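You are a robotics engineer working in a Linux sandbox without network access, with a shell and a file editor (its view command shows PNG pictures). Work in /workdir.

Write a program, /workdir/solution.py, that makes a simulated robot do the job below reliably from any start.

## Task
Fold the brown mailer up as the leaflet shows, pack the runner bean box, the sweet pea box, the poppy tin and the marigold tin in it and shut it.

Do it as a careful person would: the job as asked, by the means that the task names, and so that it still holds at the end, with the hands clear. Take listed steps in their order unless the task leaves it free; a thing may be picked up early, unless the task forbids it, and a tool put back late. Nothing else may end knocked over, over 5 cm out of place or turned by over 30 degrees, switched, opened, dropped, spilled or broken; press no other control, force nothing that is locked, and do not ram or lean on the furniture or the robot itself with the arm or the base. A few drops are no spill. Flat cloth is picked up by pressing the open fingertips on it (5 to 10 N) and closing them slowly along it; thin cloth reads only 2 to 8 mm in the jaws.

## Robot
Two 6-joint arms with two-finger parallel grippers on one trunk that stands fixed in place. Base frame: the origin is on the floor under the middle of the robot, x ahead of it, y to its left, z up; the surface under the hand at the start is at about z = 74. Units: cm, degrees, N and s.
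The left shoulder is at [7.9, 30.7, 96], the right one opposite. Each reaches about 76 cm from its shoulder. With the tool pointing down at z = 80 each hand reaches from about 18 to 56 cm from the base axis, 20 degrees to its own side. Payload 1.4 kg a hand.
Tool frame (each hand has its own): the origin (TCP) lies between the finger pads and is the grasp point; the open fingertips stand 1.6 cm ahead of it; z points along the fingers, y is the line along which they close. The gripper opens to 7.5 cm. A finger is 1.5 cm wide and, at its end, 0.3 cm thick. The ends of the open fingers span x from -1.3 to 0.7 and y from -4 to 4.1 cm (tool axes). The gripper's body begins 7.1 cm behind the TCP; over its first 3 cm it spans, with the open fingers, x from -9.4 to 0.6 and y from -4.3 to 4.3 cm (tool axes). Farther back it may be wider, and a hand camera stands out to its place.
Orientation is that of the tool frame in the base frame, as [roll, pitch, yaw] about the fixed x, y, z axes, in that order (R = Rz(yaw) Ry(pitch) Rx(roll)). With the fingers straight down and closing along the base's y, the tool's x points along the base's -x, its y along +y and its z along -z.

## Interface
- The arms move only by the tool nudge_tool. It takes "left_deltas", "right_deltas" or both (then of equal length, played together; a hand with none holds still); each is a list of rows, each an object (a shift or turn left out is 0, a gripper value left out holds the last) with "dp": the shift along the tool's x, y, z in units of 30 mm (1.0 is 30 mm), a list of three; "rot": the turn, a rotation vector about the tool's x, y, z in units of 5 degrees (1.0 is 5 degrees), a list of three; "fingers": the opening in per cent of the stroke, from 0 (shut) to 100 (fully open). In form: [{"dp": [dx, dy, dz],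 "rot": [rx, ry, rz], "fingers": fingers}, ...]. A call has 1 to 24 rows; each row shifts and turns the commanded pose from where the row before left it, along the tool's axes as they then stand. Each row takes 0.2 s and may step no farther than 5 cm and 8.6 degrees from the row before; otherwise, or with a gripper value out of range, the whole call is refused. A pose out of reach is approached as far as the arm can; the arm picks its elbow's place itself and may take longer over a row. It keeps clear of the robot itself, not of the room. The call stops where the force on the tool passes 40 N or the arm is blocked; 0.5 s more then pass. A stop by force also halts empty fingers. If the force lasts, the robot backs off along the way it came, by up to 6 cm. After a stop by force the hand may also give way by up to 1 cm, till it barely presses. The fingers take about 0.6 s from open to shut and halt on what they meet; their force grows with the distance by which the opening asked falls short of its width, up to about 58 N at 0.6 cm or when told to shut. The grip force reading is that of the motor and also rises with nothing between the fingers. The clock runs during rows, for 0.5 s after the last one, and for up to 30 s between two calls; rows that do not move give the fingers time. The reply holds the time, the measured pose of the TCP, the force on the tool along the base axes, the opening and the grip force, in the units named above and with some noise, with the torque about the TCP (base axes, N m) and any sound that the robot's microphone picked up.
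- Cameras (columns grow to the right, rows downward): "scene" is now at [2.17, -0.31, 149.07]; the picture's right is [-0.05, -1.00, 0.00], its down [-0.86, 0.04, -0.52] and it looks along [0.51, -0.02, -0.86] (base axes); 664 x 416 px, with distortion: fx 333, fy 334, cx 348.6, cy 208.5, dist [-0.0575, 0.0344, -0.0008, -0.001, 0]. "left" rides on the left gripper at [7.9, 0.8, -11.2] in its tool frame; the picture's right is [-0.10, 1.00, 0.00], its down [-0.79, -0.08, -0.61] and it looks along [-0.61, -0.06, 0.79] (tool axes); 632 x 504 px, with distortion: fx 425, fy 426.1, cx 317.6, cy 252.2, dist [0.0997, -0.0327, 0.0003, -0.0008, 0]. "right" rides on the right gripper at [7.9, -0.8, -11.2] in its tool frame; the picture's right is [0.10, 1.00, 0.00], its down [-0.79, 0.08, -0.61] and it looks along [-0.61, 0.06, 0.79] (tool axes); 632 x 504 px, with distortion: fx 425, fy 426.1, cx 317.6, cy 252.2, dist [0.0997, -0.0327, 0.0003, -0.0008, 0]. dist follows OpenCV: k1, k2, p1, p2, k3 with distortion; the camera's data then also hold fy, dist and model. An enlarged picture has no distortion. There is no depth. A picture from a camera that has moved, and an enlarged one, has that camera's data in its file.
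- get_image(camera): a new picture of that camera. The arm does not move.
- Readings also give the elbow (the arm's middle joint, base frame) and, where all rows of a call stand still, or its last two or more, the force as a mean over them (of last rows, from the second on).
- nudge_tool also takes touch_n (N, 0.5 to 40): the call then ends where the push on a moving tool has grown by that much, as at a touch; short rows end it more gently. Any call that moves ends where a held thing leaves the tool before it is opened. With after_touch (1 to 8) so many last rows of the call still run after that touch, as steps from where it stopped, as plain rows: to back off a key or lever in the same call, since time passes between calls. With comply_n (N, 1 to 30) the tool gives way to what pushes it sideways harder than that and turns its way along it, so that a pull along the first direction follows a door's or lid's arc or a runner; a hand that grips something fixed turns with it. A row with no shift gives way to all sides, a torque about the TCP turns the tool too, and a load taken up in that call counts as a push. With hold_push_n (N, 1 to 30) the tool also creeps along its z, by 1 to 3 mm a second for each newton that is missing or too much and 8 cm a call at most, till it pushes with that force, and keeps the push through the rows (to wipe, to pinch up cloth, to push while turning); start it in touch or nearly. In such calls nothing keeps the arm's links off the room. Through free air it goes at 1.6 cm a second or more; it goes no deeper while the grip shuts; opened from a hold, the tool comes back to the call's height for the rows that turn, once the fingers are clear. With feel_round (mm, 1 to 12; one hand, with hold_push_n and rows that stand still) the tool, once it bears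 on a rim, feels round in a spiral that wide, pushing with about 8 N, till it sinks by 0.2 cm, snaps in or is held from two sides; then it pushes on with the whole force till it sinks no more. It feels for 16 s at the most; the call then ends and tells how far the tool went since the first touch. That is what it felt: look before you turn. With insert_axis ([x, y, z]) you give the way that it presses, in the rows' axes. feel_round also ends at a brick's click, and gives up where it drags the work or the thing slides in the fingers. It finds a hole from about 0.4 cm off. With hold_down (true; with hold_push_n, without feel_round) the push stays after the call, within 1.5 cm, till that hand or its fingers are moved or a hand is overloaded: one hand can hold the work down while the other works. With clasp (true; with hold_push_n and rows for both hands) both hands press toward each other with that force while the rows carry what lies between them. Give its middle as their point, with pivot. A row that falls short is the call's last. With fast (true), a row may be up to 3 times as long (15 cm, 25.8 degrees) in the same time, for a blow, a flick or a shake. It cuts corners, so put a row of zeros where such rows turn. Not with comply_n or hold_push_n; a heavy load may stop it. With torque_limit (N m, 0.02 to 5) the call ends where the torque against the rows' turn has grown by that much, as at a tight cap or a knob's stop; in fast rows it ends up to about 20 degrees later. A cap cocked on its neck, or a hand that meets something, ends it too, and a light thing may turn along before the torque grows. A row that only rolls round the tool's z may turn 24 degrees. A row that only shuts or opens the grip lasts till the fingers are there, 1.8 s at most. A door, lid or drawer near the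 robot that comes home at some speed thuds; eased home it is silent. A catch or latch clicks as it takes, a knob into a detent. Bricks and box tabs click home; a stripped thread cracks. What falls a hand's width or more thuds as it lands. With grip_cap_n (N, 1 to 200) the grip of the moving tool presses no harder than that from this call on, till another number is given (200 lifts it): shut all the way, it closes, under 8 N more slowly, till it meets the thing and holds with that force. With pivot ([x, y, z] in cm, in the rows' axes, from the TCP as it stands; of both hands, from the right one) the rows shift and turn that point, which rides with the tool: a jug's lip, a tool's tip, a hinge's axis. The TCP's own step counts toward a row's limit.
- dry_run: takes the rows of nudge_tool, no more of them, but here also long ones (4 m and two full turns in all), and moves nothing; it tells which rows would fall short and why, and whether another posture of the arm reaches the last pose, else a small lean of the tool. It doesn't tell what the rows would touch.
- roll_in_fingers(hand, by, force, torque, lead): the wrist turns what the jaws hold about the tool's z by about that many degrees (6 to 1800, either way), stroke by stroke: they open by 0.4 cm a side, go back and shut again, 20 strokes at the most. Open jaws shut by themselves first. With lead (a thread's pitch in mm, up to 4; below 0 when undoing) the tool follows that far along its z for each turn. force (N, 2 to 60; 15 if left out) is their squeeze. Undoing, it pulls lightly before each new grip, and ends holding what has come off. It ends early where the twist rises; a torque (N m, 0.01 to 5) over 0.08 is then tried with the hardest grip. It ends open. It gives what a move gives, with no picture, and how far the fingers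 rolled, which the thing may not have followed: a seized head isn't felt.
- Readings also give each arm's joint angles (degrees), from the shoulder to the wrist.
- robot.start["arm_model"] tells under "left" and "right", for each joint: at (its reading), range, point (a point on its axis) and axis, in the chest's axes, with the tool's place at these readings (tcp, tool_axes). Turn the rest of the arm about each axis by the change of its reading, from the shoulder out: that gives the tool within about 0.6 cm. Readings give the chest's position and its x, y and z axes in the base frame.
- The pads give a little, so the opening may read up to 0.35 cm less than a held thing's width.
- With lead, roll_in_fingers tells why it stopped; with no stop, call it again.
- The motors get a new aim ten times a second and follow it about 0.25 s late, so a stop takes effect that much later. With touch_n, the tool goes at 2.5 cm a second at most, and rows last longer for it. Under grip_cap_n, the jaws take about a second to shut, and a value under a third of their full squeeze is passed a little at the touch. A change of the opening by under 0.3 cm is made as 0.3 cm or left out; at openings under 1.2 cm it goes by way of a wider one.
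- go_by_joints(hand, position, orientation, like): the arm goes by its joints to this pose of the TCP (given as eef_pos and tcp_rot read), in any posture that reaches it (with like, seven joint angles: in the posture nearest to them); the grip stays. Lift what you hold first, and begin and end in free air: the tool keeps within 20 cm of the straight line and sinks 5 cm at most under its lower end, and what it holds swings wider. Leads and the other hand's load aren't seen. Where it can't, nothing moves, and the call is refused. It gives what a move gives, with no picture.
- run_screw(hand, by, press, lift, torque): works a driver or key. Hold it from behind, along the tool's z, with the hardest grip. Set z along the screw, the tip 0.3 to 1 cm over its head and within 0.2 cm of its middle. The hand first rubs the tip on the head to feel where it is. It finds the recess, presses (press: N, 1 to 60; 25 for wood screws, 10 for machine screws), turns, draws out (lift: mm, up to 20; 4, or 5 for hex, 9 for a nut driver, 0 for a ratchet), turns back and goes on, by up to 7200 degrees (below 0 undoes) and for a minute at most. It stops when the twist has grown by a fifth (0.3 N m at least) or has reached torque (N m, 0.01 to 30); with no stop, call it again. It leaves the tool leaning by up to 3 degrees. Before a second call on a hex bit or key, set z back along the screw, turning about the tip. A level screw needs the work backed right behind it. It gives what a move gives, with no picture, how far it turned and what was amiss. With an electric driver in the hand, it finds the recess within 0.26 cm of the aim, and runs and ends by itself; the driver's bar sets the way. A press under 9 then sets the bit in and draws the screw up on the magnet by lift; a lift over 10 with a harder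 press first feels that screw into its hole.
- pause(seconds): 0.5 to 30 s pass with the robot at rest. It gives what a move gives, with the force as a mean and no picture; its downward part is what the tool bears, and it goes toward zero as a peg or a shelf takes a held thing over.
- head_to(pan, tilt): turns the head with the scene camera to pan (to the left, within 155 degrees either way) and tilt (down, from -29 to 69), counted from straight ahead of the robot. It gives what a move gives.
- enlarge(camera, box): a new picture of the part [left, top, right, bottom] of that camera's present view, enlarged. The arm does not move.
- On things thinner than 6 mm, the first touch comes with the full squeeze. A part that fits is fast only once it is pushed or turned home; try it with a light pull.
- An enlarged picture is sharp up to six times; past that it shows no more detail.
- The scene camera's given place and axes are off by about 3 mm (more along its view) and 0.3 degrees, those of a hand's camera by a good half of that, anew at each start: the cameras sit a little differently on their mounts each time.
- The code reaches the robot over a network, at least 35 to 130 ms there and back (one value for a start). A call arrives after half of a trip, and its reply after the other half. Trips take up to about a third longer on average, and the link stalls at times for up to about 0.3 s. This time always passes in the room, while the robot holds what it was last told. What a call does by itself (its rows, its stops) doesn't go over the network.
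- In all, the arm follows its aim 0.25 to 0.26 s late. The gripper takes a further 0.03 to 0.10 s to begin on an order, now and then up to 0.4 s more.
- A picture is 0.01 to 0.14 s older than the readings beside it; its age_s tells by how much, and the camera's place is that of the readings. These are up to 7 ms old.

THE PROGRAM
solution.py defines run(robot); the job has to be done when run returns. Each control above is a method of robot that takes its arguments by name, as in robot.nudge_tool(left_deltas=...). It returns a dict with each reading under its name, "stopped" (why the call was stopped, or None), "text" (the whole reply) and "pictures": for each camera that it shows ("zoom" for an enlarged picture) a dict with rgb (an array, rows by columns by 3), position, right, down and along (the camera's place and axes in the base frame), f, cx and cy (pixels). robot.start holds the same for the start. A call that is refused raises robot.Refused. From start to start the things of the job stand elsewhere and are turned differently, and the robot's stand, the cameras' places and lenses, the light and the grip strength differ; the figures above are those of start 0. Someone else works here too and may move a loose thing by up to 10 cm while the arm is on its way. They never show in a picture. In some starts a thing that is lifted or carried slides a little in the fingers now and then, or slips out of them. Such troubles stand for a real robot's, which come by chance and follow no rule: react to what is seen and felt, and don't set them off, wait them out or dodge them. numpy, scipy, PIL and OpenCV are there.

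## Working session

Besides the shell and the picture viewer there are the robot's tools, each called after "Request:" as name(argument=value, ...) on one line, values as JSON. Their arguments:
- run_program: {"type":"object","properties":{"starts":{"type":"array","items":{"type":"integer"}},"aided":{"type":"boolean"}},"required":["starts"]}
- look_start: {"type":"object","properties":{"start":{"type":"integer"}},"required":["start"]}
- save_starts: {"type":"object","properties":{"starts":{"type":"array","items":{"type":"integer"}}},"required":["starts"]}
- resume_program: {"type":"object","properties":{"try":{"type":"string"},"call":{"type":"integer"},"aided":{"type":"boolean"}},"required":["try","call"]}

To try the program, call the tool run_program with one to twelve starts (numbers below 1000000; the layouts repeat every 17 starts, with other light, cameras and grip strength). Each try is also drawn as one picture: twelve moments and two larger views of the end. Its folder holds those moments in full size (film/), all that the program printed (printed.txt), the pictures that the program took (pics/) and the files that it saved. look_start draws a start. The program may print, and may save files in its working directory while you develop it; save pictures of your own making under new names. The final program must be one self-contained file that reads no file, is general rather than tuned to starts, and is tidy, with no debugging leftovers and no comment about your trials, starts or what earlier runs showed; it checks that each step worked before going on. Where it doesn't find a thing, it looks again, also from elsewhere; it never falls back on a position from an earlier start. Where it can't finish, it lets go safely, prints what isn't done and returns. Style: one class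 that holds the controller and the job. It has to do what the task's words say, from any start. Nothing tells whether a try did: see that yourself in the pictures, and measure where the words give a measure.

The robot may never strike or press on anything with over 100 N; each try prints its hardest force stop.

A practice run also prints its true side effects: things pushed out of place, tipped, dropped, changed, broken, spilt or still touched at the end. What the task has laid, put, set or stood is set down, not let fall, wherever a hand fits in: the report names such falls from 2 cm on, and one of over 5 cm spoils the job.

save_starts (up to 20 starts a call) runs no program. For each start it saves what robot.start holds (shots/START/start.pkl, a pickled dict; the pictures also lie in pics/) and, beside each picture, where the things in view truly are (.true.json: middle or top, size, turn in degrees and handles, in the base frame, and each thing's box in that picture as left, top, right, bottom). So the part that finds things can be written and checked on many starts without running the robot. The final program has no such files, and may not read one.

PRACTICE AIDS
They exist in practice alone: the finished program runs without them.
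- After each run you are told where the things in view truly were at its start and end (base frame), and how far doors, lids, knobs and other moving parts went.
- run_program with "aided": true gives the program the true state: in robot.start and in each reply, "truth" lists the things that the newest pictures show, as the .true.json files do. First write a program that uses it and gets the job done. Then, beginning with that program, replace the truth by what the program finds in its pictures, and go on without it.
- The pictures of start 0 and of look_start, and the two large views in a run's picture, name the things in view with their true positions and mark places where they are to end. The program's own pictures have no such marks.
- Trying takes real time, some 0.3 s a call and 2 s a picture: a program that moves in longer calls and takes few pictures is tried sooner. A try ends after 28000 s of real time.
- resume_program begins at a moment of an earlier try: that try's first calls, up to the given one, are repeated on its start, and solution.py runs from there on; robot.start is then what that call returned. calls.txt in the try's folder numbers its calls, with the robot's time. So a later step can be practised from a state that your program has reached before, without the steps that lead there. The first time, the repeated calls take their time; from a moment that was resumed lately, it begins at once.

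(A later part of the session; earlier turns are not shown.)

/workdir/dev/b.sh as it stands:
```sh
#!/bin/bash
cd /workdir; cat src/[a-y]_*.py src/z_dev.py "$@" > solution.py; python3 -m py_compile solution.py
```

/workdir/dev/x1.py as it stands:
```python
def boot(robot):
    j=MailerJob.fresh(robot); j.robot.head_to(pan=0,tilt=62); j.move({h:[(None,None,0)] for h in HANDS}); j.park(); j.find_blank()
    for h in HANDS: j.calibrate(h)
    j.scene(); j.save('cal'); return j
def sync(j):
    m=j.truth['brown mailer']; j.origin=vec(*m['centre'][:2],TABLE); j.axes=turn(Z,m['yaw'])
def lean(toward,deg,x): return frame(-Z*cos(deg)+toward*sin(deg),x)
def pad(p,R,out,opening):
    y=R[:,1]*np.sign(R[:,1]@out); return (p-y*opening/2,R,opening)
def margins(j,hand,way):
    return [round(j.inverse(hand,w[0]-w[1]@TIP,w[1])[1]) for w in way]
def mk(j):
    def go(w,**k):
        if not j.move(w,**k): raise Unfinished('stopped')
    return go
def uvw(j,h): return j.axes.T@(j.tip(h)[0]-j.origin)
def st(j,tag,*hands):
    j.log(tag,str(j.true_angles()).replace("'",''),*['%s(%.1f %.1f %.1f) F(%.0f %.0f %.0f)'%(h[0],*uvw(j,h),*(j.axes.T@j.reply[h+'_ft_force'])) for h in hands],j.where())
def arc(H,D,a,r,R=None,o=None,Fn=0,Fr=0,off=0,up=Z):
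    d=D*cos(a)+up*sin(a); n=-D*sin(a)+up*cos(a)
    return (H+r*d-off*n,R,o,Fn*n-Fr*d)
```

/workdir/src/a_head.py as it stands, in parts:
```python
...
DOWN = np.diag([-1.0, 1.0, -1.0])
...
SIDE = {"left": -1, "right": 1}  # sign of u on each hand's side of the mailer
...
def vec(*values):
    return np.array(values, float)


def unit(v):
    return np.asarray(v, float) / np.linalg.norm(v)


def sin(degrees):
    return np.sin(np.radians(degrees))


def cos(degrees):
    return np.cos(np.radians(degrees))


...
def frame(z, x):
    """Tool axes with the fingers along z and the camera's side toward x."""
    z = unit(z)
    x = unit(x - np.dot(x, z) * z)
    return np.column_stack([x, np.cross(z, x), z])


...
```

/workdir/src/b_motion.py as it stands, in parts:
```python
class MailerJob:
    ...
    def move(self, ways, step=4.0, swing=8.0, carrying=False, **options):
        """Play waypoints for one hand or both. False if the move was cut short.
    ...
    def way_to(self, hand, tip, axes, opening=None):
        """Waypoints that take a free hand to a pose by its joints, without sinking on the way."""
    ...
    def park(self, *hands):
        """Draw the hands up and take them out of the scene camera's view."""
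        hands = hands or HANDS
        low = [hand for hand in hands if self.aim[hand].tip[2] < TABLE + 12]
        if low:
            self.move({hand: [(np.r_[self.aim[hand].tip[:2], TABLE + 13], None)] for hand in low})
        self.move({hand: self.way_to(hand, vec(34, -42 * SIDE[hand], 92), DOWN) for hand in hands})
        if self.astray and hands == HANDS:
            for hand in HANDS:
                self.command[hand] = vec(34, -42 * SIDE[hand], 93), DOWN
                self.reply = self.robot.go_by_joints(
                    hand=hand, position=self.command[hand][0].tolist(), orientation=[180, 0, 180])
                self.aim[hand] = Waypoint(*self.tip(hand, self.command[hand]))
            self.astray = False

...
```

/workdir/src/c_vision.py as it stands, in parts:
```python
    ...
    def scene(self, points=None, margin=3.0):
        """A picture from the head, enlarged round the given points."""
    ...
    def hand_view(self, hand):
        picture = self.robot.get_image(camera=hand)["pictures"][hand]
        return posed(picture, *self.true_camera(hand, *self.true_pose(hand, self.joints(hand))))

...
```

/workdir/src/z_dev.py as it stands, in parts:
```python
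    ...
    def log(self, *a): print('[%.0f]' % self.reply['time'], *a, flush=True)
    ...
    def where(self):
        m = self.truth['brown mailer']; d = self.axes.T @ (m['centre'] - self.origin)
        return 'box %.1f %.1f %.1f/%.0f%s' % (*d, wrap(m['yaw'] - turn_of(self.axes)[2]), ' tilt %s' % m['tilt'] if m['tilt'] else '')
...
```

View /workdir/pics/a.png

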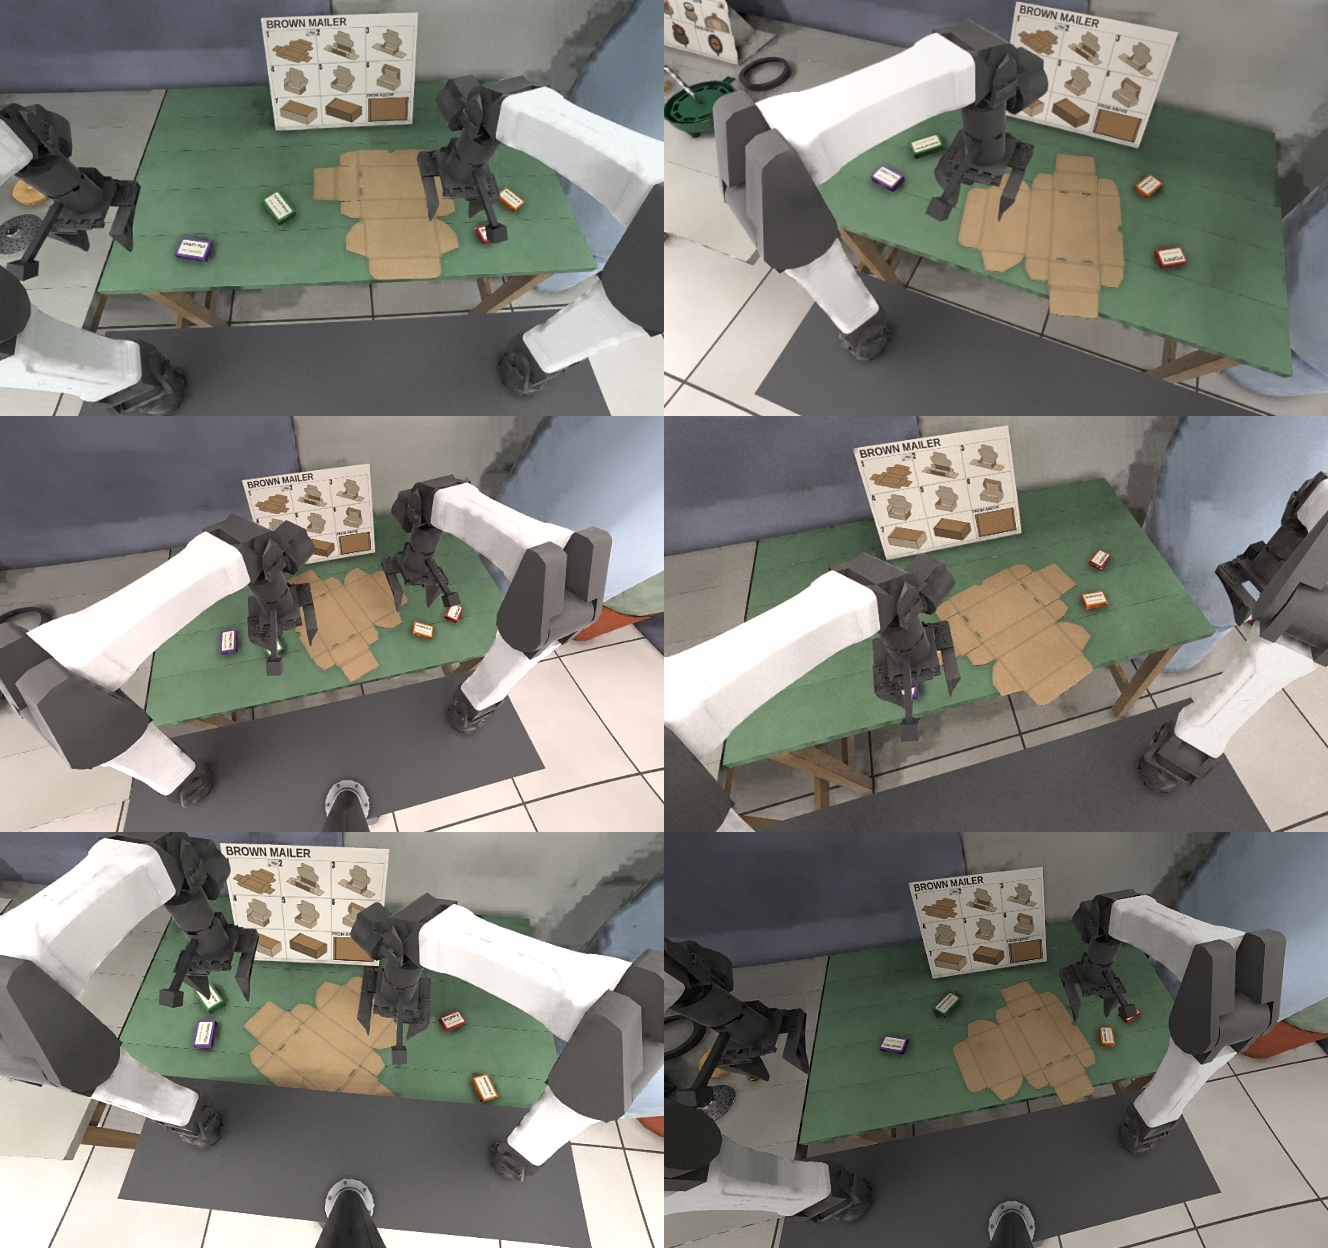

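```bash
cd /workdir; python3 - <<'E'
s=open('src/b_motion.py').read()
s=s.replace("vec(34, -42 * SIDE[hand], 92), DOWN)","vec(26, -50 * SIDE[hand], 96), DOWN)").replace("vec(34, -42 * SIDE[hand], 93), DOWN","vec(26, -50 * SIDE[hand], 97), DOWN")
open('src/b_motion.py','w').write(s)
E
cat > dev/e30.py <<'E'
def run(robot):
    import pickle
    j=boot(robot); D=[]
    D.append(('over',j.scene()))
    T=dict(j.truth)
    for k in ('runner bean box','sweet pea box','poppy tin','marigold tin'):
        if k not in T: j.log('missing',k); continue
        t=T[k]; c=vec(*t['centre']); D.append((k,j.scene([c],8)))
        h='left' if c[1]>0 else 'right'; d=unit((c-j.chain[h]['point'][0])*(1,1,0)); r=np.linalg.norm((c-j.chain[h]['point'][0])[:2])
        L=np.interp(r,(45,60),(25,50)); R=frame(d*sin(L)-Z*cos(L),-d)
        j.move({h:j.way_to(h,c-7*R[:,2]+2*Z,R,7.5)}); D.append((k,j.hand_view(h))); j.park(h)
        t2=j.truth[k]
        if np.linalg.norm(c-t2['centre'])>.3: j.log('moved',k,c,t2['centre'])
    pickle.dump((D,T,j.truth,j.origin,j.axes),open('items.pkl','wb'))
    j.log(j.where())
E
dev/b.sh dev/x1.py dev/e30.py
```

```text
(no output)
```

Request:
run_program(starts=[0,1,4,6,7,11,13,14,15], aided=true)

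```text
start 0: the program ran to its end; ended at 77 s after 61 calls; force stops 0; side effects: none; picture: runs/056_start0/film.png
truly, at the start (base frame, cm): brown mailer middle [55.4, -15.8, 74.1], turned 89.0 degrees; runner bean box middle [48.2, 15.4, 75.0], turned -145.0 degrees; brown mailer inside top [55.0, -15.8, 74.3], turned 89.0 degrees; sweet pea box middle [37.2, 35.2, 74.9], turned -101.0 degrees; poppy tin middle [38.3, -37.8, 74.8], turned -77.0 degrees; marigold tin middle [47.8, -45.8, 74.8], turned -144.0 degrees; brown mailer tuck flap middle [30.4, -15.3, 74.1], turned to -0.0 degrees (shut 90.0, open 0.0); brown mailer left lid wing middle [38.1, -26.5, 74.1], turned to 0.0 degrees (shut 90.0, open 0.0); brown mailer lid middle [38.5, -15.5, 74.1], turned to -0.0 degrees (shut 90.0, open 0.0); brown mailer back wall middle [46.8, -15.6, 74.1], turned to -0.0 degrees (shut 90.0, open 0.0); brown mailer left back ear middle [46.7, -27.9, 74.1], turned to 0.0 degrees (shut 90.0, open 0.0); brown mailer right lid wing middle [38.6, -4.4, 74.1], turned to 0.0 degrees (shut 90.0, open 0.0); brown mailer right back ear middle [47.3, -3.4, 74.1], turned to 0.0 degrees (shut 90.0, open 0.0); brown mailer left outer wall middle [55.1, -28.8, 74.1], turned to -0.0 degrees (shut 90.0, open 0.0); brown mailer left inner wall middle [55.0, -35.2, 74.1], turned to 0.0 degrees (shut 90.0, open 0.0); brown mailer right outer wall middle [55.7, -2.8, 74.1], turned to -0.0 degrees (shut 90.0, open 0.0)
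truly, at the end (base frame, cm): brown mailer middle [55.4, -15.8, 74.1], turned 89.0 degrees; runner bean box middle [48.2, 15.4, 75.0], turned -145.0 degrees; brown mailer inside top [55.0, -15.8, 74.3], turned 89.0 degrees; sweet pea box middle [37.2, 35.2, 74.9], turned -101.0 degrees; poppy tin middle [38.3, -37.8, 74.8], turned -77.0 degrees; marigold tin middle [47.8, -45.8, 74.8], turned -144.0 degrees; brown mailer left lid wing middle [38.1, -26.5, 74.1], turned to 0.0 degrees (shut 90.0, open 0.0); brown mailer left back ear middle [46.7, -27.9, 74.1], turned to 0.0 degrees (shut 90.0, open 0.0); brown mailer left inner wall middle [55.0, -35.2, 74.1], turned to 0.0 degrees (shut 90.0, open 0.0); brown mailer left wall top middle [55.1, -32.1, 74.1], turned to 0.0 degrees (shut 90.0, open 0.0); brown mailer tuck flap middle [30.4, -15.3, 74.1], turned to -0.0 degrees (shut 90.0, open 0.0); brown mailer left outer wall middle [55.1, -28.8, 74.1], turned to -0.0 degrees (shut 90.0, open 0.0); drain plate middle [44.0, 81.5, 74.9], turned -90.0 degrees; brown mailer lid middle [38.5, -15.5, 74.1], turned to -0.0 degrees (shut 90.0, open 0.0)
truly, parts that move: brown mailer tuck flap turns from 90 (shut) to 0 (open) degrees: -0 at the start, -0 to -0 on the way, -0 at the end; brown mailer left lid wing turns from 90 (shut) to 0 (open) degrees: 0 at the start, 0 to 0 on the way, 0 at the end; brown mailer lid turns from 90 (shut) to 0 (open) degrees: -0 at the start, -0 to -0 on the way, -0 at the end; brown mailer back wall turns from 90 (shut) to 0 (open) degrees: -0 at the start, -0 to -0 on the way, -0 at the end; brown mailer left back ear turns from 90 (shut) to 0 (open) degrees: 0 at the start, 0 to 0 on the way, 0 at the end; brown mailer right lid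 wing turns from 90 (shut) to 0 (open) degrees: 0 at the start, 0 to 0 on the way, 0 at the end; brown mailer right back ear turns from 90 (shut) to 0 (open) degrees: 0 at the start, 0 to 0 on the way, 0 at the end; brown mailer left outer wall turns from 90 (shut) to 0 (open) degrees: -0 at the start, -0 to -0 on the way, -0 at the end
[27] calibrated left 8 2.6
[53] calibrated right 6 2.4
[53] CHECKPOINT cal 056_start0 call 40
[77] box -0.1 0.1 0.1/0

start 1: the program ran to its end; ended at 87 s after 63 calls; force stops 0; side effects: none; picture: runs/056_start1/film.png
truly, at the start (base frame, cm): brown mailer middle [47.0, 2.0, 74.1], turned 14.0 degrees; runner bean box middle [57.6, 47.5, 75.0], turned 133.0 degrees; brown mailer inside top [46.9, 2.4, 74.3], turned 14.0 degrees; sweet pea box middle [44.0, 52.1, 74.9], turned -102.0 degrees; poppy tin middle [45.6, -21.2, 74.8], turned 118.0 degrees; marigold tin middle [64.3, -13.4, 74.8], turned -31.0 degrees; brown mailer left lid wing middle [32.2, 16.0, 74.1], turned to 0.0 degrees (shut 90.0, open 0.0); brown mailer left back ear middle [33.1, 7.3, 74.1], turned to 0.0 degrees (shut 90.0, open 0.0); brown mailer lid middle [43.0, 18.5, 74.1], turned to -0.0 degrees (shut 90.0, open 0.0); brown mailer tuck flap middle [41.1, 26.3, 74.1], turned to -0.0 degrees (shut 90.0, open 0.0); brown mailer back wall middle [45.0, 10.3, 74.1], turned to -0.0 degrees (shut 90.0, open 0.0); brown mailer left outer wall middle [34.3, -1.0, 74.1], turned to -0.0 degrees (shut 90.0, open 0.0); brown mailer left wall top middle [31.2, -1.8, 74.1], turned to -0.0 degrees (shut 90.0, open 0.0); brown mailer left inner wall middle [28.1, -2.5, 74.1], turned to -0.0 degrees (shut 90.0, open 0.0); brown mailer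 right lid wing middle [53.8, 21.1, 74.1], turned to 0.0 degrees (shut 90.0, open 0.0); brown mailer left front ear middle [37.1, -9.0, 74.1], turned to -0.0 degrees (shut 90.0, open 0.0)
truly, at the end (base frame, cm): brown mailer middle [47.0, 2.0, 74.1], turned 14.0 degrees; runner bean box middle [57.6, 47.5, 75.0], turned 133.0 degrees; brown mailer inside top [46.9, 2.4, 74.3], turned 14.0 degrees; sweet pea box middle [44.0, 52.1, 74.9], turned -102.0 degrees; poppy tin middle [45.6, -21.2, 74.8], turned 118.0 degrees; marigold tin middle [64.3, -13.4, 74.8], turned -31.0 degrees; brown mailer tuck flap middle [41.1, 26.3, 74.1], turned to -0.0 degrees (shut 90.0, open 0.0); brown mailer left lid wing middle [32.2, 16.0, 74.1], turned to 0.0 degrees (shut 90.0, open 0.0); brown mailer lid middle [43.0, 18.5, 74.1], turned to -0.0 degrees (shut 90.0, open 0.0)
truly, parts that move: brown mailer left lid wing turns from 90 (shut) to 0 (open) degrees: 0 at the start, 0 to 0 on the way, 0 at the end; brown mailer left back ear turns from 90 (shut) to 0 (open) degrees: 0 at the start, 0 to 0 on the way, 0 at the end; brown mailer lid turns from 90 (shut) to 0 (open) degrees: -0 at the start, -0 to -0 on the way, -0 at the end; brown mailer tuck flap turns from 90 (shut) to 0 (open) degrees: -0 at the start, -0 to -0 on the way, -0 at the end; brown mailer back wall turns from 90 (shut) to 0 (open) degrees: -0 at the start, -0 to -0 on the way, -0 at the end; brown mailer left outer wall turns from 90 (shut) to 0 (open) degrees: -0 at the start, -0 to -0 on the way, -0 at the end; brown mailer left wall top turns from 90 (shut) to 0 (open) degrees: -0 at the start, -0 to -0 on the way, -0 at the end; brown mailer left inner wall turns from 90 (shut) to 0 (open) degrees: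 -0 at the start, -0 to -0 on the way, -0 at the end
[32] calibrated left 8 2.1
[56] calibrated right 8 2.9
[56] CHECKPOINT cal 056_start1 call 42
[87] box 0.1 0.0 0.1/1

start 4: the program ran to its end; ended at 81 s after 63 calls; force stops 0; side effects: none; picture: runs/056_start4/film.png
truly, at the start (base frame, cm): brown mailer middle [41.8, 10.0, 74.1], turned -134.0 degrees; runner bean box middle [48.0, 46.3, 75.0], turned -160.0 degrees; brown mailer inside top [42.1, 9.7, 74.3], turned -134.0 degrees; sweet pea box middle [28.2, 48.2, 74.9], turned -8.0 degrees; poppy tin middle [57.1, -27.7, 74.8], turned -115.0 degrees; marigold tin middle [37.2, -20.2, 74.8], turned -13.0 degrees; brown mailer right inner wall middle [28.4, -4.0, 74.1], turned to 0.0 degrees (shut 90.0, open 0.0); brown mailer right wall top middle [30.6, -1.7, 74.1], turned to 0.0 degrees (shut 90.0, open 0.0); brown mailer right outer wall middle [32.8, 0.6, 74.1], turned to -0.0 degrees (shut 90.0, open 0.0); brown mailer left front ear middle [44.2, 24.6, 74.1], turned to -0.0 degrees (shut 90.0, open 0.0); brown mailer right front ear middle [27.3, 7.0, 74.1], turned to -0.0 degrees (shut 90.0, open 0.0); brown mailer right back ear middle [39.4, -4.7, 74.1], turned to 0.0 degrees (shut 90.0, open 0.0); brown mailer front wall middle [35.7, 15.9, 74.1], turned to 0.0 degrees (shut 90.0, open 0.0); brown mailer left outer wall middle [50.8, 19.3, 74.1], turned to -0.0 degrees (shut 90.0, open 0.0); brown mailer left wall top middle [53.1, 21.7, 74.1], turned to 0.0 degrees (shut 90.0, open 0.0); brown mailer right lid wing middle [46.4, -9.8, 74.1], turned to 0.0 degrees (shut 90.0, open 0.0)
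truly, at the end (base frame, cm): brown mailer middle [41.8, 10.0, 74.1], turned -134.0 degrees; runner bean box middle [48.0, 46.3, 75.0], turned -160.0 degrees; brown mailer inside top [42.1, 9.7, 74.3], turned -134.0 degrees; sweet pea box middle [28.2, 48.2, 74.9], turned -8.0 degrees; poppy tin middle [57.1, -27.7, 74.8], turned -115.0 degrees; marigold tin middle [37.2, -20.2, 74.8], turned -13.0 degrees; brown mailer left front ear middle [44.2, 24.6, 74.1], turned to -0.0 degrees (shut 90.0, open 0.0); brown mailer front wall middle [35.7, 15.9, 74.1], turned to 0.0 degrees (shut 90.0, open 0.0)
truly, parts that move: brown mailer right inner wall turns from 90 (shut) to 0 (open) degrees: 0 at the start, 0 to 0 on the way, 0 at the end; brown mailer right wall top turns from 90 (shut) to 0 (open) degrees: 0 at the start, 0 to 0 on the way, 0 at the end; brown mailer right outer wall turns from 90 (shut) to 0 (open) degrees: -0 at the start, -0 to -0 on the way, -0 at the end; brown mailer left front ear turns from 90 (shut) to 0 (open) degrees: -0 at the start, -0 to -0 on the way, -0 at the end; brown mailer right front ear turns from 90 (shut) to 0 (open) degrees: -0 at the start, -0 to -0 on the way, -0 at the end; brown mailer right back ear turns from 90 (shut) to 0 (open) degrees: 0 at the start, 0 to 0 on the way, 0 at the end; brown mailer front wall turns from 90 (shut) to 0 (open) degrees: 0 at the start, 0 to 0 on the way, 0 at the end; brown mailer left outer wall turns from 90 (shut) to 0 (open) degrees: -0 at the start, -0 to -0 on the way, -0 at the end
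[31] calibrated left 8 2.6
[57] calibrated right 8 2.1
[57] CHECKPOINT cal 056_start4 call 42
[81] box -0.2 -0.2 0.1/-0

start 6: the program ran to its end; ended at 80 s after 61 calls; force stops 0; side effects: none; picture: runs/056_start6/film.png
truly, at the start (base frame, cm): brown mailer middle [46.3, -3.5, 74.1], turned -104.0 degrees; runner bean box middle [61.3, 25.4, 75.0], turned -72.0 degrees; brown mailer inside top [46.7, -3.6, 74.3], turned -104.0 degrees; sweet pea box middle [38.4, 27.0, 74.9], turned -17.0 degrees; poppy tin middle [58.5, -40.3, 74.8], turned -125.0 degrees; marigold tin middle [50.7, -28.8, 74.8], turned -82.0 degrees; brown mailer left front ear middle [41.1, 10.4, 74.1], turned to -0.0 degrees (shut 90.0, open 0.0); brown mailer front wall middle [38.1, -1.4, 74.1], turned to 0.0 degrees (shut 90.0, open 0.0); brown mailer left outer wall middle [49.5, 9.1, 74.1], turned to -0.0 degrees (shut 90.0, open 0.0); brown mailer left wall top middle [50.3, 12.3, 74.1], turned to 0.0 degrees (shut 90.0, open 0.0); brown mailer left inner wall middle [51.1, 15.4, 74.1], turned to 0.0 degrees (shut 90.0, open 0.0); brown mailer right front ear middle [35.2, -13.3, 74.1], turned to -0.0 degrees (shut 90.0, open 0.0); brown mailer left back ear middle [57.5, 6.3, 74.1], turned to 0.0 degrees (shut 90.0, open 0.0); brown mailer back wall middle [54.6, -5.6, 74.1], turned to -0.0 degrees (shut 90.0, open 0.0); brown mailer right inner wall middle [41.6, -22.3, 74.1], turned to 0.0 degrees (shut 90.0, open 0.0); brown mailer right outer wall middle [43.2, -16.1, 74.1], turned to -0.0 degrees (shut 90.0, open 0.0)
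truly, at the end (base frame, cm): brown mailer middle [46.3, -3.5, 74.1], turned -104.0 degrees; runner bean box middle [61.3, 25.4, 75.0], turned -72.0 degrees; brown mailer inside top [46.7, -3.6, 74.3], turned -104.0 degrees; sweet pea box middle [38.4, 27.0, 74.9], turned -17.0 degrees; poppy tin middle [58.5, -40.3, 74.8], turned -125.0 degrees; marigold tin middle [50.7, -28.8, 74.8], turned -82.0 degrees; brown mailer right inner wall middle [41.6, -22.3, 74.1], turned to 0.0 degrees (shut 90.0, open 0.0); brown mailer right wall top middle [42.4, -19.2, 74.1], turned to 0.0 degrees (shut 90.0, open 0.0); drain plate middle [44.0, 81.5, 74.9], turned -90.0 degrees; brown mailer right front ear middle [35.2, -13.3, 74.1], turned to -0.0 degrees (shut 90.0, open 0.0); brown mailer right outer wall middle [43.2, -16.1, 74.1], turned to -0.0 degrees (shut 90.0, open 0.0)
truly, parts that move: brown mailer left front ear turns from 90 (shut) to 0 (open) degrees: -0 at the start, -0 to -0 on the way, -0 at the end; brown mailer front wall turns from 90 (shut) to 0 (open) degrees: 0 at the start, 0 to 0 on the way, 0 at the end; brown mailer left outer wall turns from 90 (shut) to 0 (open) degrees: -0 at the start, -0 to -0 on the way, -0 at the end; brown mailer left wall top turns from 90 (shut) to 0 (open) degrees: 0 at the start, 0 to 0 on the way, 0 at the end; brown mailer left inner wall turns from 90 (shut) to 0 (open) degrees: 0 at the start, 0 to 0 on the way, 0 at the end; brown mailer right front ear turns from 90 (shut) to 0 (open) degrees: -0 at the start, -0 to -0 on the way, -0 at the end; brown mailer left back ear turns from 90 (shut) to 0 (open) degrees: 0 at the start, 0 to 0 on the way, 0 at the end; brown mailer back wall turns from 90 (shut) to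 0 (open) degrees: -0 at the start, -0 to -0 on the way, -0 at the end
[29] calibrated left 8 2.0
[54] calibrated right 8 1.8
[54] CHECKPOINT cal 056_start6 call 40
[80] box -0.1 -0.1 0.1/0

start 7: the program ran to its end; ended at 83 s after 61 calls; force stops 0; side effects: none; picture: runs/056_start7/film.png
truly, at the start (base frame, cm): brown mailer middle [46.2, -4.8, 74.1], turned -161.0 degrees; runner bean box middle [40.8, 14.5, 75.0], turned 20.0 degrees; brown mailer inside top [46.3, -5.2, 74.3], turned -161.0 degrees; sweet pea box middle [44.5, 27.7, 74.9], turned 178.0 degrees; poppy tin middle [39.0, -46.4, 74.8], turned 137.0 degrees; marigold tin middle [35.0, -33.7, 74.8], turned -121.0 degrees; brown mailer right back ear middle [37.3, -16.7, 74.1], turned to 0.0 degrees (shut 90.0, open 0.0); brown mailer right lid wing middle [41.2, -24.5, 74.1], turned to 0.0 degrees (shut 90.0, open 0.0); brown mailer right front ear middle [31.9, -0.8, 74.1], turned to -0.0 degrees (shut 90.0, open 0.0); brown mailer right inner wall middle [27.8, -11.1, 74.1], turned to 0.0 degrees (shut 90.0, open 0.0); brown mailer right wall top middle [30.8, -10.1, 74.1], turned to 0.0 degrees (shut 90.0, open 0.0); brown mailer right outer wall middle [33.9, -9.0, 74.1], turned to -0.0 degrees (shut 90.0, open 0.0); brown mailer front wall middle [43.4, 3.2, 74.1], turned to 0.0 degrees (shut 90.0, open 0.0); brown mailer lid middle [51.6, -20.9, 74.1], turned to -0.0 degrees (shut 90.0, open 0.0); brown mailer back wall middle [48.9, -12.9, 74.1], turned to -0.0 degrees (shut 90.0, open 0.0); brown mailer tuck flap middle [54.2, -28.5, 74.1], turned to -0.0 degrees (shut 90.0, open 0.0)
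truly, at the end (base frame, cm): brown mailer middle [46.2, -4.8, 74.1], turned -161.0 degrees; runner bean box middle [40.8, 14.5, 75.0], turned 20.0 degrees; brown mailer inside top [46.3, -5.2, 74.3], turned -161.0 degrees; sweet pea box middle [44.5, 27.7, 74.9], turned 178.0 degrees; poppy tin middle [39.0, -46.4, 74.8], turned 137.0 degrees; marigold tin middle [35.0, -33.7, 74.8], turned -121.0 degrees; drain plate middle [39.0, 76.5, 74.9], turned -90.0 degrees; brown mailer right lid wing middle [41.2, -24.5, 74.1], turned to 0.0 degrees (shut 90.0, open 0.0); brown mailer right back ear middle [37.3, -16.7, 74.1], turned to 0.0 degrees (shut 90.0, open 0.0); brown mailer tuck flap middle [54.2, -28.5, 74.1], turned to -0.0 degrees (shut 90.0, open 0.0); pressing disc middle [53.0, 77.0, 75.4], turned -90.0 degrees
truly, parts that move: brown mailer right back ear turns from 90 (shut) to 0 (open) degrees: 0 at the start, 0 to 0 on the way, 0 at the end; brown mailer right lid wing turns from 90 (shut) to 0 (open) degrees: 0 at the start, 0 to 0 on the way, 0 at the end; brown mailer right front ear turns from 90 (shut) to 0 (open) degrees: -0 at the start, -0 to -0 on the way, -0 at the end; brown mailer right inner wall turns from 90 (shut) to 0 (open) degrees: 0 at the start, 0 to 0 on the way, 0 at the end; brown mailer right wall top turns from 90 (shut) to 0 (open) degrees: 0 at the start, 0 to 0 on the way, 0 at the end; brown mailer right outer wall turns from 90 (shut) to 0 (open) degrees: -0 at the start, -0 to -0 on the way, -0 at the end; brown mailer front wall turns from 90 (shut) to 0 (open) degrees: 0 at the start, 0 to 0 on the way, 0 at the end; brown mailer lid turns from 90 (shut) to 0 (open) degrees: -0 at the start, -0 to -0 on the way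, -0 at the end
[33] calibrated left 6 2.7
[58] calibrated right 8 2.6
[58] CHECKPOINT cal 056_start7 call 40
[83] box 0.3 0.2 0.1/0

start 11: the program ran to its end; ended at 85 s after 62 calls; force stops 0; side effects: none; picture: runs/056_start11/film.png
truly, at the start (base frame, cm): brown mailer middle [55.2, -15.1, 74.1], turned 109.0 degrees; brown mailer inside top [54.8, -15.3, 74.3], turned 109.0 degrees; sweet pea box middle [40.6, 11.4, 74.9], turned 163.0 degrees; poppy tin middle [64.3, -47.7, 74.8], turned 128.0 degrees; marigold tin middle [50.9, -40.0, 74.8], turned -94.0 degrees; brown mailer right lid wing middle [35.4, -10.3, 74.1], turned to 0.0 degrees (shut 90.0, open 0.0); brown mailer right back ear middle [43.2, -6.3, 74.1], turned to 0.0 degrees (shut 90.0, open 0.0); brown mailer right inner wall middle [48.8, 3.2, 74.1], turned to 0.0 degrees (shut 90.0, open 0.0); brown mailer right wall top middle [49.8, 0.2, 74.1], turned to 0.0 degrees (shut 90.0, open 0.0); brown mailer right outer wall middle [50.9, -2.9, 74.1], turned to -0.0 degrees (shut 90.0, open 0.0); brown mailer lid middle [39.1, -20.7, 74.1], turned to -0.0 degrees (shut 90.0, open 0.0); brown mailer tuck flap middle [31.6, -23.3, 74.1], turned to -0.0 degrees (shut 90.0, open 0.0); brown mailer back wall middle [47.1, -17.9, 74.1], turned to -0.0 degrees (shut 90.0, open 0.0); brown mailer right front ear middle [59.1, -0.8, 74.1], turned to -0.0 degrees (shut 90.0, open 0.0); brown mailer left lid wing middle [42.7, -31.2, 74.1], turned to 0.0 degrees (shut 90.0, open 0.0); brown mailer left back ear middle [51.2, -29.5, 74.1], turned to 0.0 degrees (shut 90.0, open 0.0)
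truly, at the end (base frame, cm): brown mailer middle [55.2, -15.1, 74.1], turned 109.0 degrees; runner bean box middle [73.7, 17.8, 75.0], turned -89.0 degrees; brown mailer inside top [54.8, -15.3, 74.3], turned 109.0 degrees; sweet pea box middle [40.6, 11.4, 74.9], turned 163.0 degrees; poppy tin middle [64.3, -47.7, 74.8], turned 128.0 degrees; marigold tin middle [50.9, -40.0, 74.8], turned -94.0 degrees; brown mailer left lid wing middle [42.7, -31.2, 74.1], turned to 0.0 degrees (shut 90.0, open 0.0); brown mailer tuck flap middle [31.6, -23.3, 74.1], turned to -0.0 degrees (shut 90.0, open 0.0); brown mailer lid middle [39.1, -20.7, 74.1], turned to -0.0 degrees (shut 90.0, open 0.0); brown mailer left back ear middle [51.2, -29.5, 74.1], turned to 0.0 degrees (shut 90.0, open 0.0); drain plate middle [49.0, 76.5, 74.9], turned -90.0 degrees; brown mailer back wall middle [47.1, -17.9, 74.1], turned to -0.0 degrees (shut 90.0, open 0.0)
truly, parts that move: brown mailer right lid wing turns from 90 (shut) to 0 (open) degrees: 0 at the start, 0 to 0 on the way, 0 at the end; brown mailer right back ear turns from 90 (shut) to 0 (open) degrees: 0 at the start, 0 to 0 on the way, 0 at the end; brown mailer right inner wall turns from 90 (shut) to 0 (open) degrees: 0 at the start, 0 to 0 on the way, 0 at the end; brown mailer right wall top turns from 90 (shut) to 0 (open) degrees: 0 at the start, 0 to 0 on the way, 0 at the end; brown mailer right outer wall turns from 90 (shut) to 0 (open) degrees: -0 at the start, -0 to -0 on the way, -0 at the end; brown mailer lid turns from 90 (shut) to 0 (open) degrees: -0 at the start, -0 to -0 on the way, -0 at the end; brown mailer tuck flap turns from 90 (shut) to 0 (open) degrees: -0 at the start, -0 to -0 on the way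, -0 at the end; brown mailer back wall turns from 90 (shut) to 0 (open) degrees: -0 at the start, -0 to -0 on the way, -0 at the end
[29] calibrated left 8 2.6
[55] calibrated right 8 2.0
[55] CHECKPOINT cal 056_start11 call 41
[85] box 0.1 -0.0 0.1/0

start 13: the program ran to its end; ended at 75 s after 61 calls; force stops 0; side effects: none; picture: runs/056_start13/film.png
truly, at the start (base frame, cm): brown mailer middle [27.0, 11.5, 74.1], turned -123.0 degrees; runner bean box middle [42.6, 44.3, 75.0], turned -136.0 degrees; brown mailer inside top [27.3, 11.3, 74.3], turned -123.0 degrees; sweet pea box middle [31.2, 42.4, 74.9], turned -174.0 degrees; poppy tin middle [41.3, -24.1, 74.8], turned -62.0 degrees; marigold tin middle [23.2, -31.4, 74.8], turned -159.0 degrees; brown mailer right back ear middle [27.4, -3.3, 74.1], turned to 0.0 degrees (shut 90.0, open 0.0); brown mailer right outer wall middle [19.9, 0.6, 74.1], turned to -0.0 degrees (shut 90.0, open 0.0); brown mailer right lid wing middle [35.2, -7.1, 74.1], turned to 0.0 degrees (shut 90.0, open 0.0); brown mailer right wall top middle [18.1, -2.1, 74.1], turned to 0.0 degrees (shut 90.0, open 0.0); brown mailer right inner wall middle [16.4, -4.8, 74.1], turned to 0.0 degrees (shut 90.0, open 0.0); brown mailer back wall middle [34.2, 6.8, 74.1], turned to -0.0 degrees (shut 90.0, open 0.0); brown mailer left front ear middle [26.6, 26.4, 74.1], turned to -0.0 degrees (shut 90.0, open 0.0); brown mailer lid middle [41.2, 2.3, 74.1], turned to -0.0 degrees (shut 90.0, open 0.0); brown mailer left outer wall middle [34.1, 22.4, 74.1], turned to -0.0 degrees (shut 90.0, open 0.0); brown mailer left wall top middle [35.8, 25.1, 74.1], turned to 0.0 degrees (shut 90.0, open 0.0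)
truly, at the end (base frame, cm): brown mailer middle [27.0, 11.5, 74.1], turned -123.0 degrees; runner bean box middle [42.6, 44.3, 75.0], turned -136.0 degrees; brown mailer inside top [27.3, 11.3, 74.3], turned -123.0 degrees; sweet pea box middle [31.2, 42.4, 74.9], turned -174.0 degrees; poppy tin middle [41.3, -24.1, 74.8], turned -62.0 degrees; marigold tin middle [23.2, -31.4, 74.8], turned -159.0 degrees; brown mailer left front ear middle [26.6, 26.4, 74.1], turned to -0.0 degrees (shut 90.0, open 0.0); brown mailer left inner wall middle [37.6, 27.8, 74.1], turned to 0.0 degrees (shut 90.0, open 0.0); brown mailer left wall top middle [35.8, 25.1, 74.1], turned to 0.0 degrees (shut 90.0, open 0.0); brown mailer left outer wall middle [34.1, 22.4, 74.1], turned to -0.0 degrees (shut 90.0, open 0.0); brown mailer front wall middle [19.8, 16.2, 74.1], turned to 0.0 degrees (shut 90.0, open 0.0); brown mailer left back ear middle [40.7, 17.2, 74.1], turned to 0.0 degrees (shut 90.0, open 0.0)
truly, parts that move: brown mailer right back ear turns from 90 (shut) to 0 (open) degrees: 0 at the start, 0 to 0 on the way, 0 at the end; brown mailer right outer wall turns from 90 (shut) to 0 (open) degrees: -0 at the start, -0 to -0 on the way, -0 at the end; brown mailer right lid wing turns from 90 (shut) to 0 (open) degrees: 0 at the start, 0 to 0 on the way, 0 at the end; brown mailer right wall top turns from 90 (shut) to 0 (open) degrees: 0 at the start, 0 to 0 on the way, 0 at the end; brown mailer right inner wall turns from 90 (shut) to 0 (open) degrees: 0 at the start, 0 to 0 on the way, 0 at the end; brown mailer back wall turns from 90 (shut) to 0 (open) degrees: -0 at the start, -0 to -0 on the way, -0 at the end; brown mailer left front ear turns from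 90 (shut) to 0 (open) degrees: -0 at the start, -0 to -0 on the way, -0 at the end; brown mailer lid turns from 90 (shut) to 0 (open) degrees: -0 at the start, -0 to -0 on the way, -0 at the end
[30] calibrated left 8 3.1
[53] calibrated right 8 2.6
[53] CHECKPOINT cal 056_start13 call 41
[72] !! ["right hand out of reach, approached as far as the arm can: row 7 (row 7: the arm would meet the robot's body; "]
[75] box -0.3 -0.2 0.1/-0

start 14: the program ran to its end; ended at 80 s after 63 calls; force stops 0; side effects: none; picture: runs/056_start14/film.png
truly, at the start (base frame, cm): brown mailer middle [41.6, -19.6, 74.1], turned 13.0 degrees; runner bean box middle [59.2, 8.7, 75.0], turned -46.0 degrees; brown mailer inside top [41.5, -19.2, 74.3], turned 13.0 degrees; sweet pea box middle [47.4, 26.3, 74.9], turned 68.0 degrees; poppy tin middle [43.5, -49.5, 74.8], turned 111.0 degrees; marigold tin middle [37.0, -38.8, 74.8], turned -14.0 degrees; brown mailer left front ear middle [31.5, -30.5, 74.1], turned to -0.0 degrees (shut 90.0, open 0.0); brown mailer left outer wall middle [28.9, -22.5, 74.1], turned to -0.0 degrees (shut 90.0, open 0.0); brown mailer left wall top middle [25.8, -23.2, 74.1], turned to -0.0 degrees (shut 90.0, open 0.0); brown mailer front wall middle [43.5, -27.9, 74.1], turned to 0.0 degrees (shut 90.0, open 0.0); brown mailer left inner wall middle [22.7, -23.9, 74.1], turned to -0.0 degrees (shut 90.0, open 0.0); brown mailer left back ear middle [27.8, -14.1, 74.1], turned to 0.0 degrees (shut 90.0, open 0.0); brown mailer back wall middle [39.7, -11.3, 74.1], turned to -0.0 degrees (shut 90.0, open 0.0); brown mailer right front ear middle [55.4, -25.2, 74.1], turned to -0.0 degrees (shut 90.0, open 0.0); brown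 mailer left lid wing middle [27.1, -5.4, 74.1], turned to 0.0 degrees (shut 90.0, open 0.0); brown mailer right outer wall middle [54.3, -16.8, 74.1], turned to -0.0 degrees (shut 90.0, open 0.0)
truly, at the end (base frame, cm): brown mailer middle [41.6, -19.6, 74.1], turned 13.0 degrees; runner bean box middle [59.2, 8.7, 75.0], turned -46.0 degrees; brown mailer inside top [41.5, -19.2, 74.3], turned 13.0 degrees; sweet pea box middle [47.4, 26.3, 74.9], turned 68.0 degrees; poppy tin middle [43.5, -49.5, 74.8], turned 111.0 degrees; marigold tin middle [37.0, -38.8, 74.8], turned -14.0 degrees; brown mailer left front ear middle [31.5, -30.5, 74.1], turned to -0.0 degrees (shut 90.0, open 0.0); brown mailer left inner wall middle [22.7, -23.9, 74.1], turned to -0.0 degrees (shut 90.0, open 0.0); brown mailer left wall top middle [25.8, -23.2, 74.1], turned to -0.0 degrees (shut 90.0, open 0.0); brown mailer left outer wall middle [28.9, -22.5, 74.1], turned to -0.0 degrees (shut 90.0, open 0.0); brown mailer front wall middle [43.5, -27.9, 74.1], turned to 0.0 degrees (shut 90.0, open 0.0); drain plate middle [39.0, 76.5, 74.9], turned -90.0 degrees; brown mailer left back ear middle [27.8, -14.1, 74.1], turned to 0.0 degrees (shut 90.0, open 0.0); pressing disc middle [53.0, 77.0, 75.4], turned -90.0 degrees
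truly, parts that move: brown mailer left front ear turns from 90 (shut) to 0 (open) degrees: -0 at the start, -0 to -0 on the way, -0 at the end; brown mailer left outer wall turns from 90 (shut) to 0 (open) degrees: -0 at the start, -0 to -0 on the way, -0 at the end; brown mailer left wall top turns from 90 (shut) to 0 (open) degrees: -0 at the start, -0 to -0 on the way, -0 at the end; brown mailer front wall turns from 90 (shut) to 0 (open) degrees: 0 at the start, 0 to 0 on the way, 0 at the end; brown mailer left inner wall turns from 90 (shut) to 0 (open) degrees: -0 at the start, -0 to -0 on the way, -0 at the end; brown mailer left back ear turns from 90 (shut) to 0 (open) degrees: 0 at the start, 0 to 0 on the way, 0 at the end; brown mailer back wall turns from 90 (shut) to 0 (open) degrees: -0 at the start, -0 to -0 on the way, -0 at the end; brown mailer right front ear turns from 90 (shut) to 0 (open) degrees: -0 at the start, -0 to -0 on the way, -0 at the end
[27] calibrated left 8 2.6
[54] calibrated right 8 3.0
[54] CHECKPOINT cal 056_start14 call 42
[80] box 0.0 0.1 0.1/0

start 15: the program ran to its end; ended at 78 s after 63 calls; force stops 0; side effects: none; picture: runs/056_start15/film.png
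truly, at the start (base frame, cm): brown mailer middle [40.2, 15.1, 74.1], turned 88.0 degrees; runner bean box middle [34.6, 54.4, 75.0], turned -53.0 degrees; brown mailer inside top [39.8, 15.2, 74.3], turned 88.0 degrees; sweet pea box middle [27.8, 43.8, 74.9], turned 92.0 degrees; poppy tin middle [30.3, -23.5, 74.8], turned -115.0 degrees; marigold tin middle [57.7, -15.3, 74.8], turned 98.0 degrees; brown mailer right inner wall middle [40.8, 34.6, 74.1], turned to 0.0 degrees (shut 90.0, open 0.0); brown mailer left back ear middle [31.5, 3.2, 74.1], turned to 0.0 degrees (shut 90.0, open 0.0); brown mailer right wall top middle [40.7, 31.4, 74.1], turned to 0.0 degrees (shut 90.0, open 0.0); brown mailer left lid wing middle [22.9, 4.6, 74.1], turned to 0.0 degrees (shut 90.0, open 0.0); brown mailer right back ear middle [32.2, 27.6, 74.1], turned to 0.0 degrees (shut 90.0, open 0.0); brown mailer right outer wall middle [40.6, 28.1, 74.1], turned to -0.0 degrees (shut 90.0, open 0.0); brown mailer left inner wall middle [39.7, -4.3, 74.1], turned to 0.0 degrees (shut 90.0, open 0.0); brown mailer left wall top middle [39.8, -1.1, 74.1], turned to 0.0 degrees (shut 90.0, open 0.0); brown mailer left outer wall middle [39.9, 2.2, 74.1], turned to -0.0 degrees (shut 90.0, open 0.0); brown mailer right lid wing middle [23.5, 26.7, 74.1], turned to 0.0 degrees (shut 90.0, open 0.0)
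truly, at the end (base frame, cm): brown mailer middle [40.2, 15.1, 74.1], turned 88.0 degrees; runner bean box middle [34.6, 54.4, 75.0], turned -53.0 degrees; brown mailer inside top [39.8, 15.2, 74.3], turned 88.0 degrees; sweet pea box middle [27.8, 43.8, 74.9], turned 92.0 degrees; poppy tin middle [30.3, -23.5, 74.8], turned -115.0 degrees; marigold tin middle [57.7, -15.3, 74.8], turned 98.0 degrees; brown mailer right inner wall middle [40.8, 34.6, 74.1], turned to 0.0 degrees (shut 90.0, open 0.0); brown mailer right back ear middle [32.2, 27.6, 74.1], turned to 0.0 degrees (shut 90.0, open 0.0); brown mailer right lid wing middle [23.5, 26.7, 74.1], turned to 0.0 degrees (shut 90.0, open 0.0); brown mailer right wall top middle [40.7, 31.4, 74.1], turned to 0.0 degrees (shut 90.0, open 0.0); brown mailer right outer wall middle [40.6, 28.1, 74.1], turned to -0.0 degrees (shut 90.0, open 0.0); brown mailer right front ear middle [49.0, 27.1, 74.1], turned to -0.0 degrees (shut 90.0, open 0.0); brown mailer lid middle [23.3, 15.6, 74.1], turned to -0.0 degrees (shut 90.0, open 0.0); brown mailer back wall middle [31.7, 15.4, 74.1], turned to -0.0 degrees (shut 90.0, open 0.0)
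truly, parts that move: brown mailer right inner wall turns from 90 (shut) to 0 (open) degrees: 0 at the start, 0 to 0 on the way, 0 at the end; brown mailer left back ear turns from 90 (shut) to 0 (open) degrees: 0 at the start, 0 to 0 on the way, 0 at the end; brown mailer right wall top turns from 90 (shut) to 0 (open) degrees: 0 at the start, 0 to 0 on the way, 0 at the end; brown mailer left lid wing turns from 90 (shut) to 0 (open) degrees: 0 at the start, 0 to 0 on the way, 0 at the end; brown mailer right back ear turns from 90 (shut) to 0 (open) degrees: 0 at the start, 0 to 0 on the way, 0 at the end; brown mailer right outer wall turns from 90 (shut) to 0 (open) degrees: -0 at the start, -0 to -0 on the way, -0 at the end; brown mailer left inner wall turns from 90 (shut) to 0 (open) degrees: 0 at the start, 0 to 0 on the way, 0 at the end; brown mailer left wall top turns from 90 (shut) to 0 (open) degrees: 0 at the start, 0 to 0 on the way, 0 at the end
[28] calibrated left 8 1.7
[52] calibrated right 8 3.5
[52] CHECKPOINT cal 056_start15 call 42
[67] !! ["right hand out of reach, approached as far as the arm can: row 1 (row 1: the arm would meet the robot's body; "]
[78] box -0.0 0.1 0.1/-0
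```

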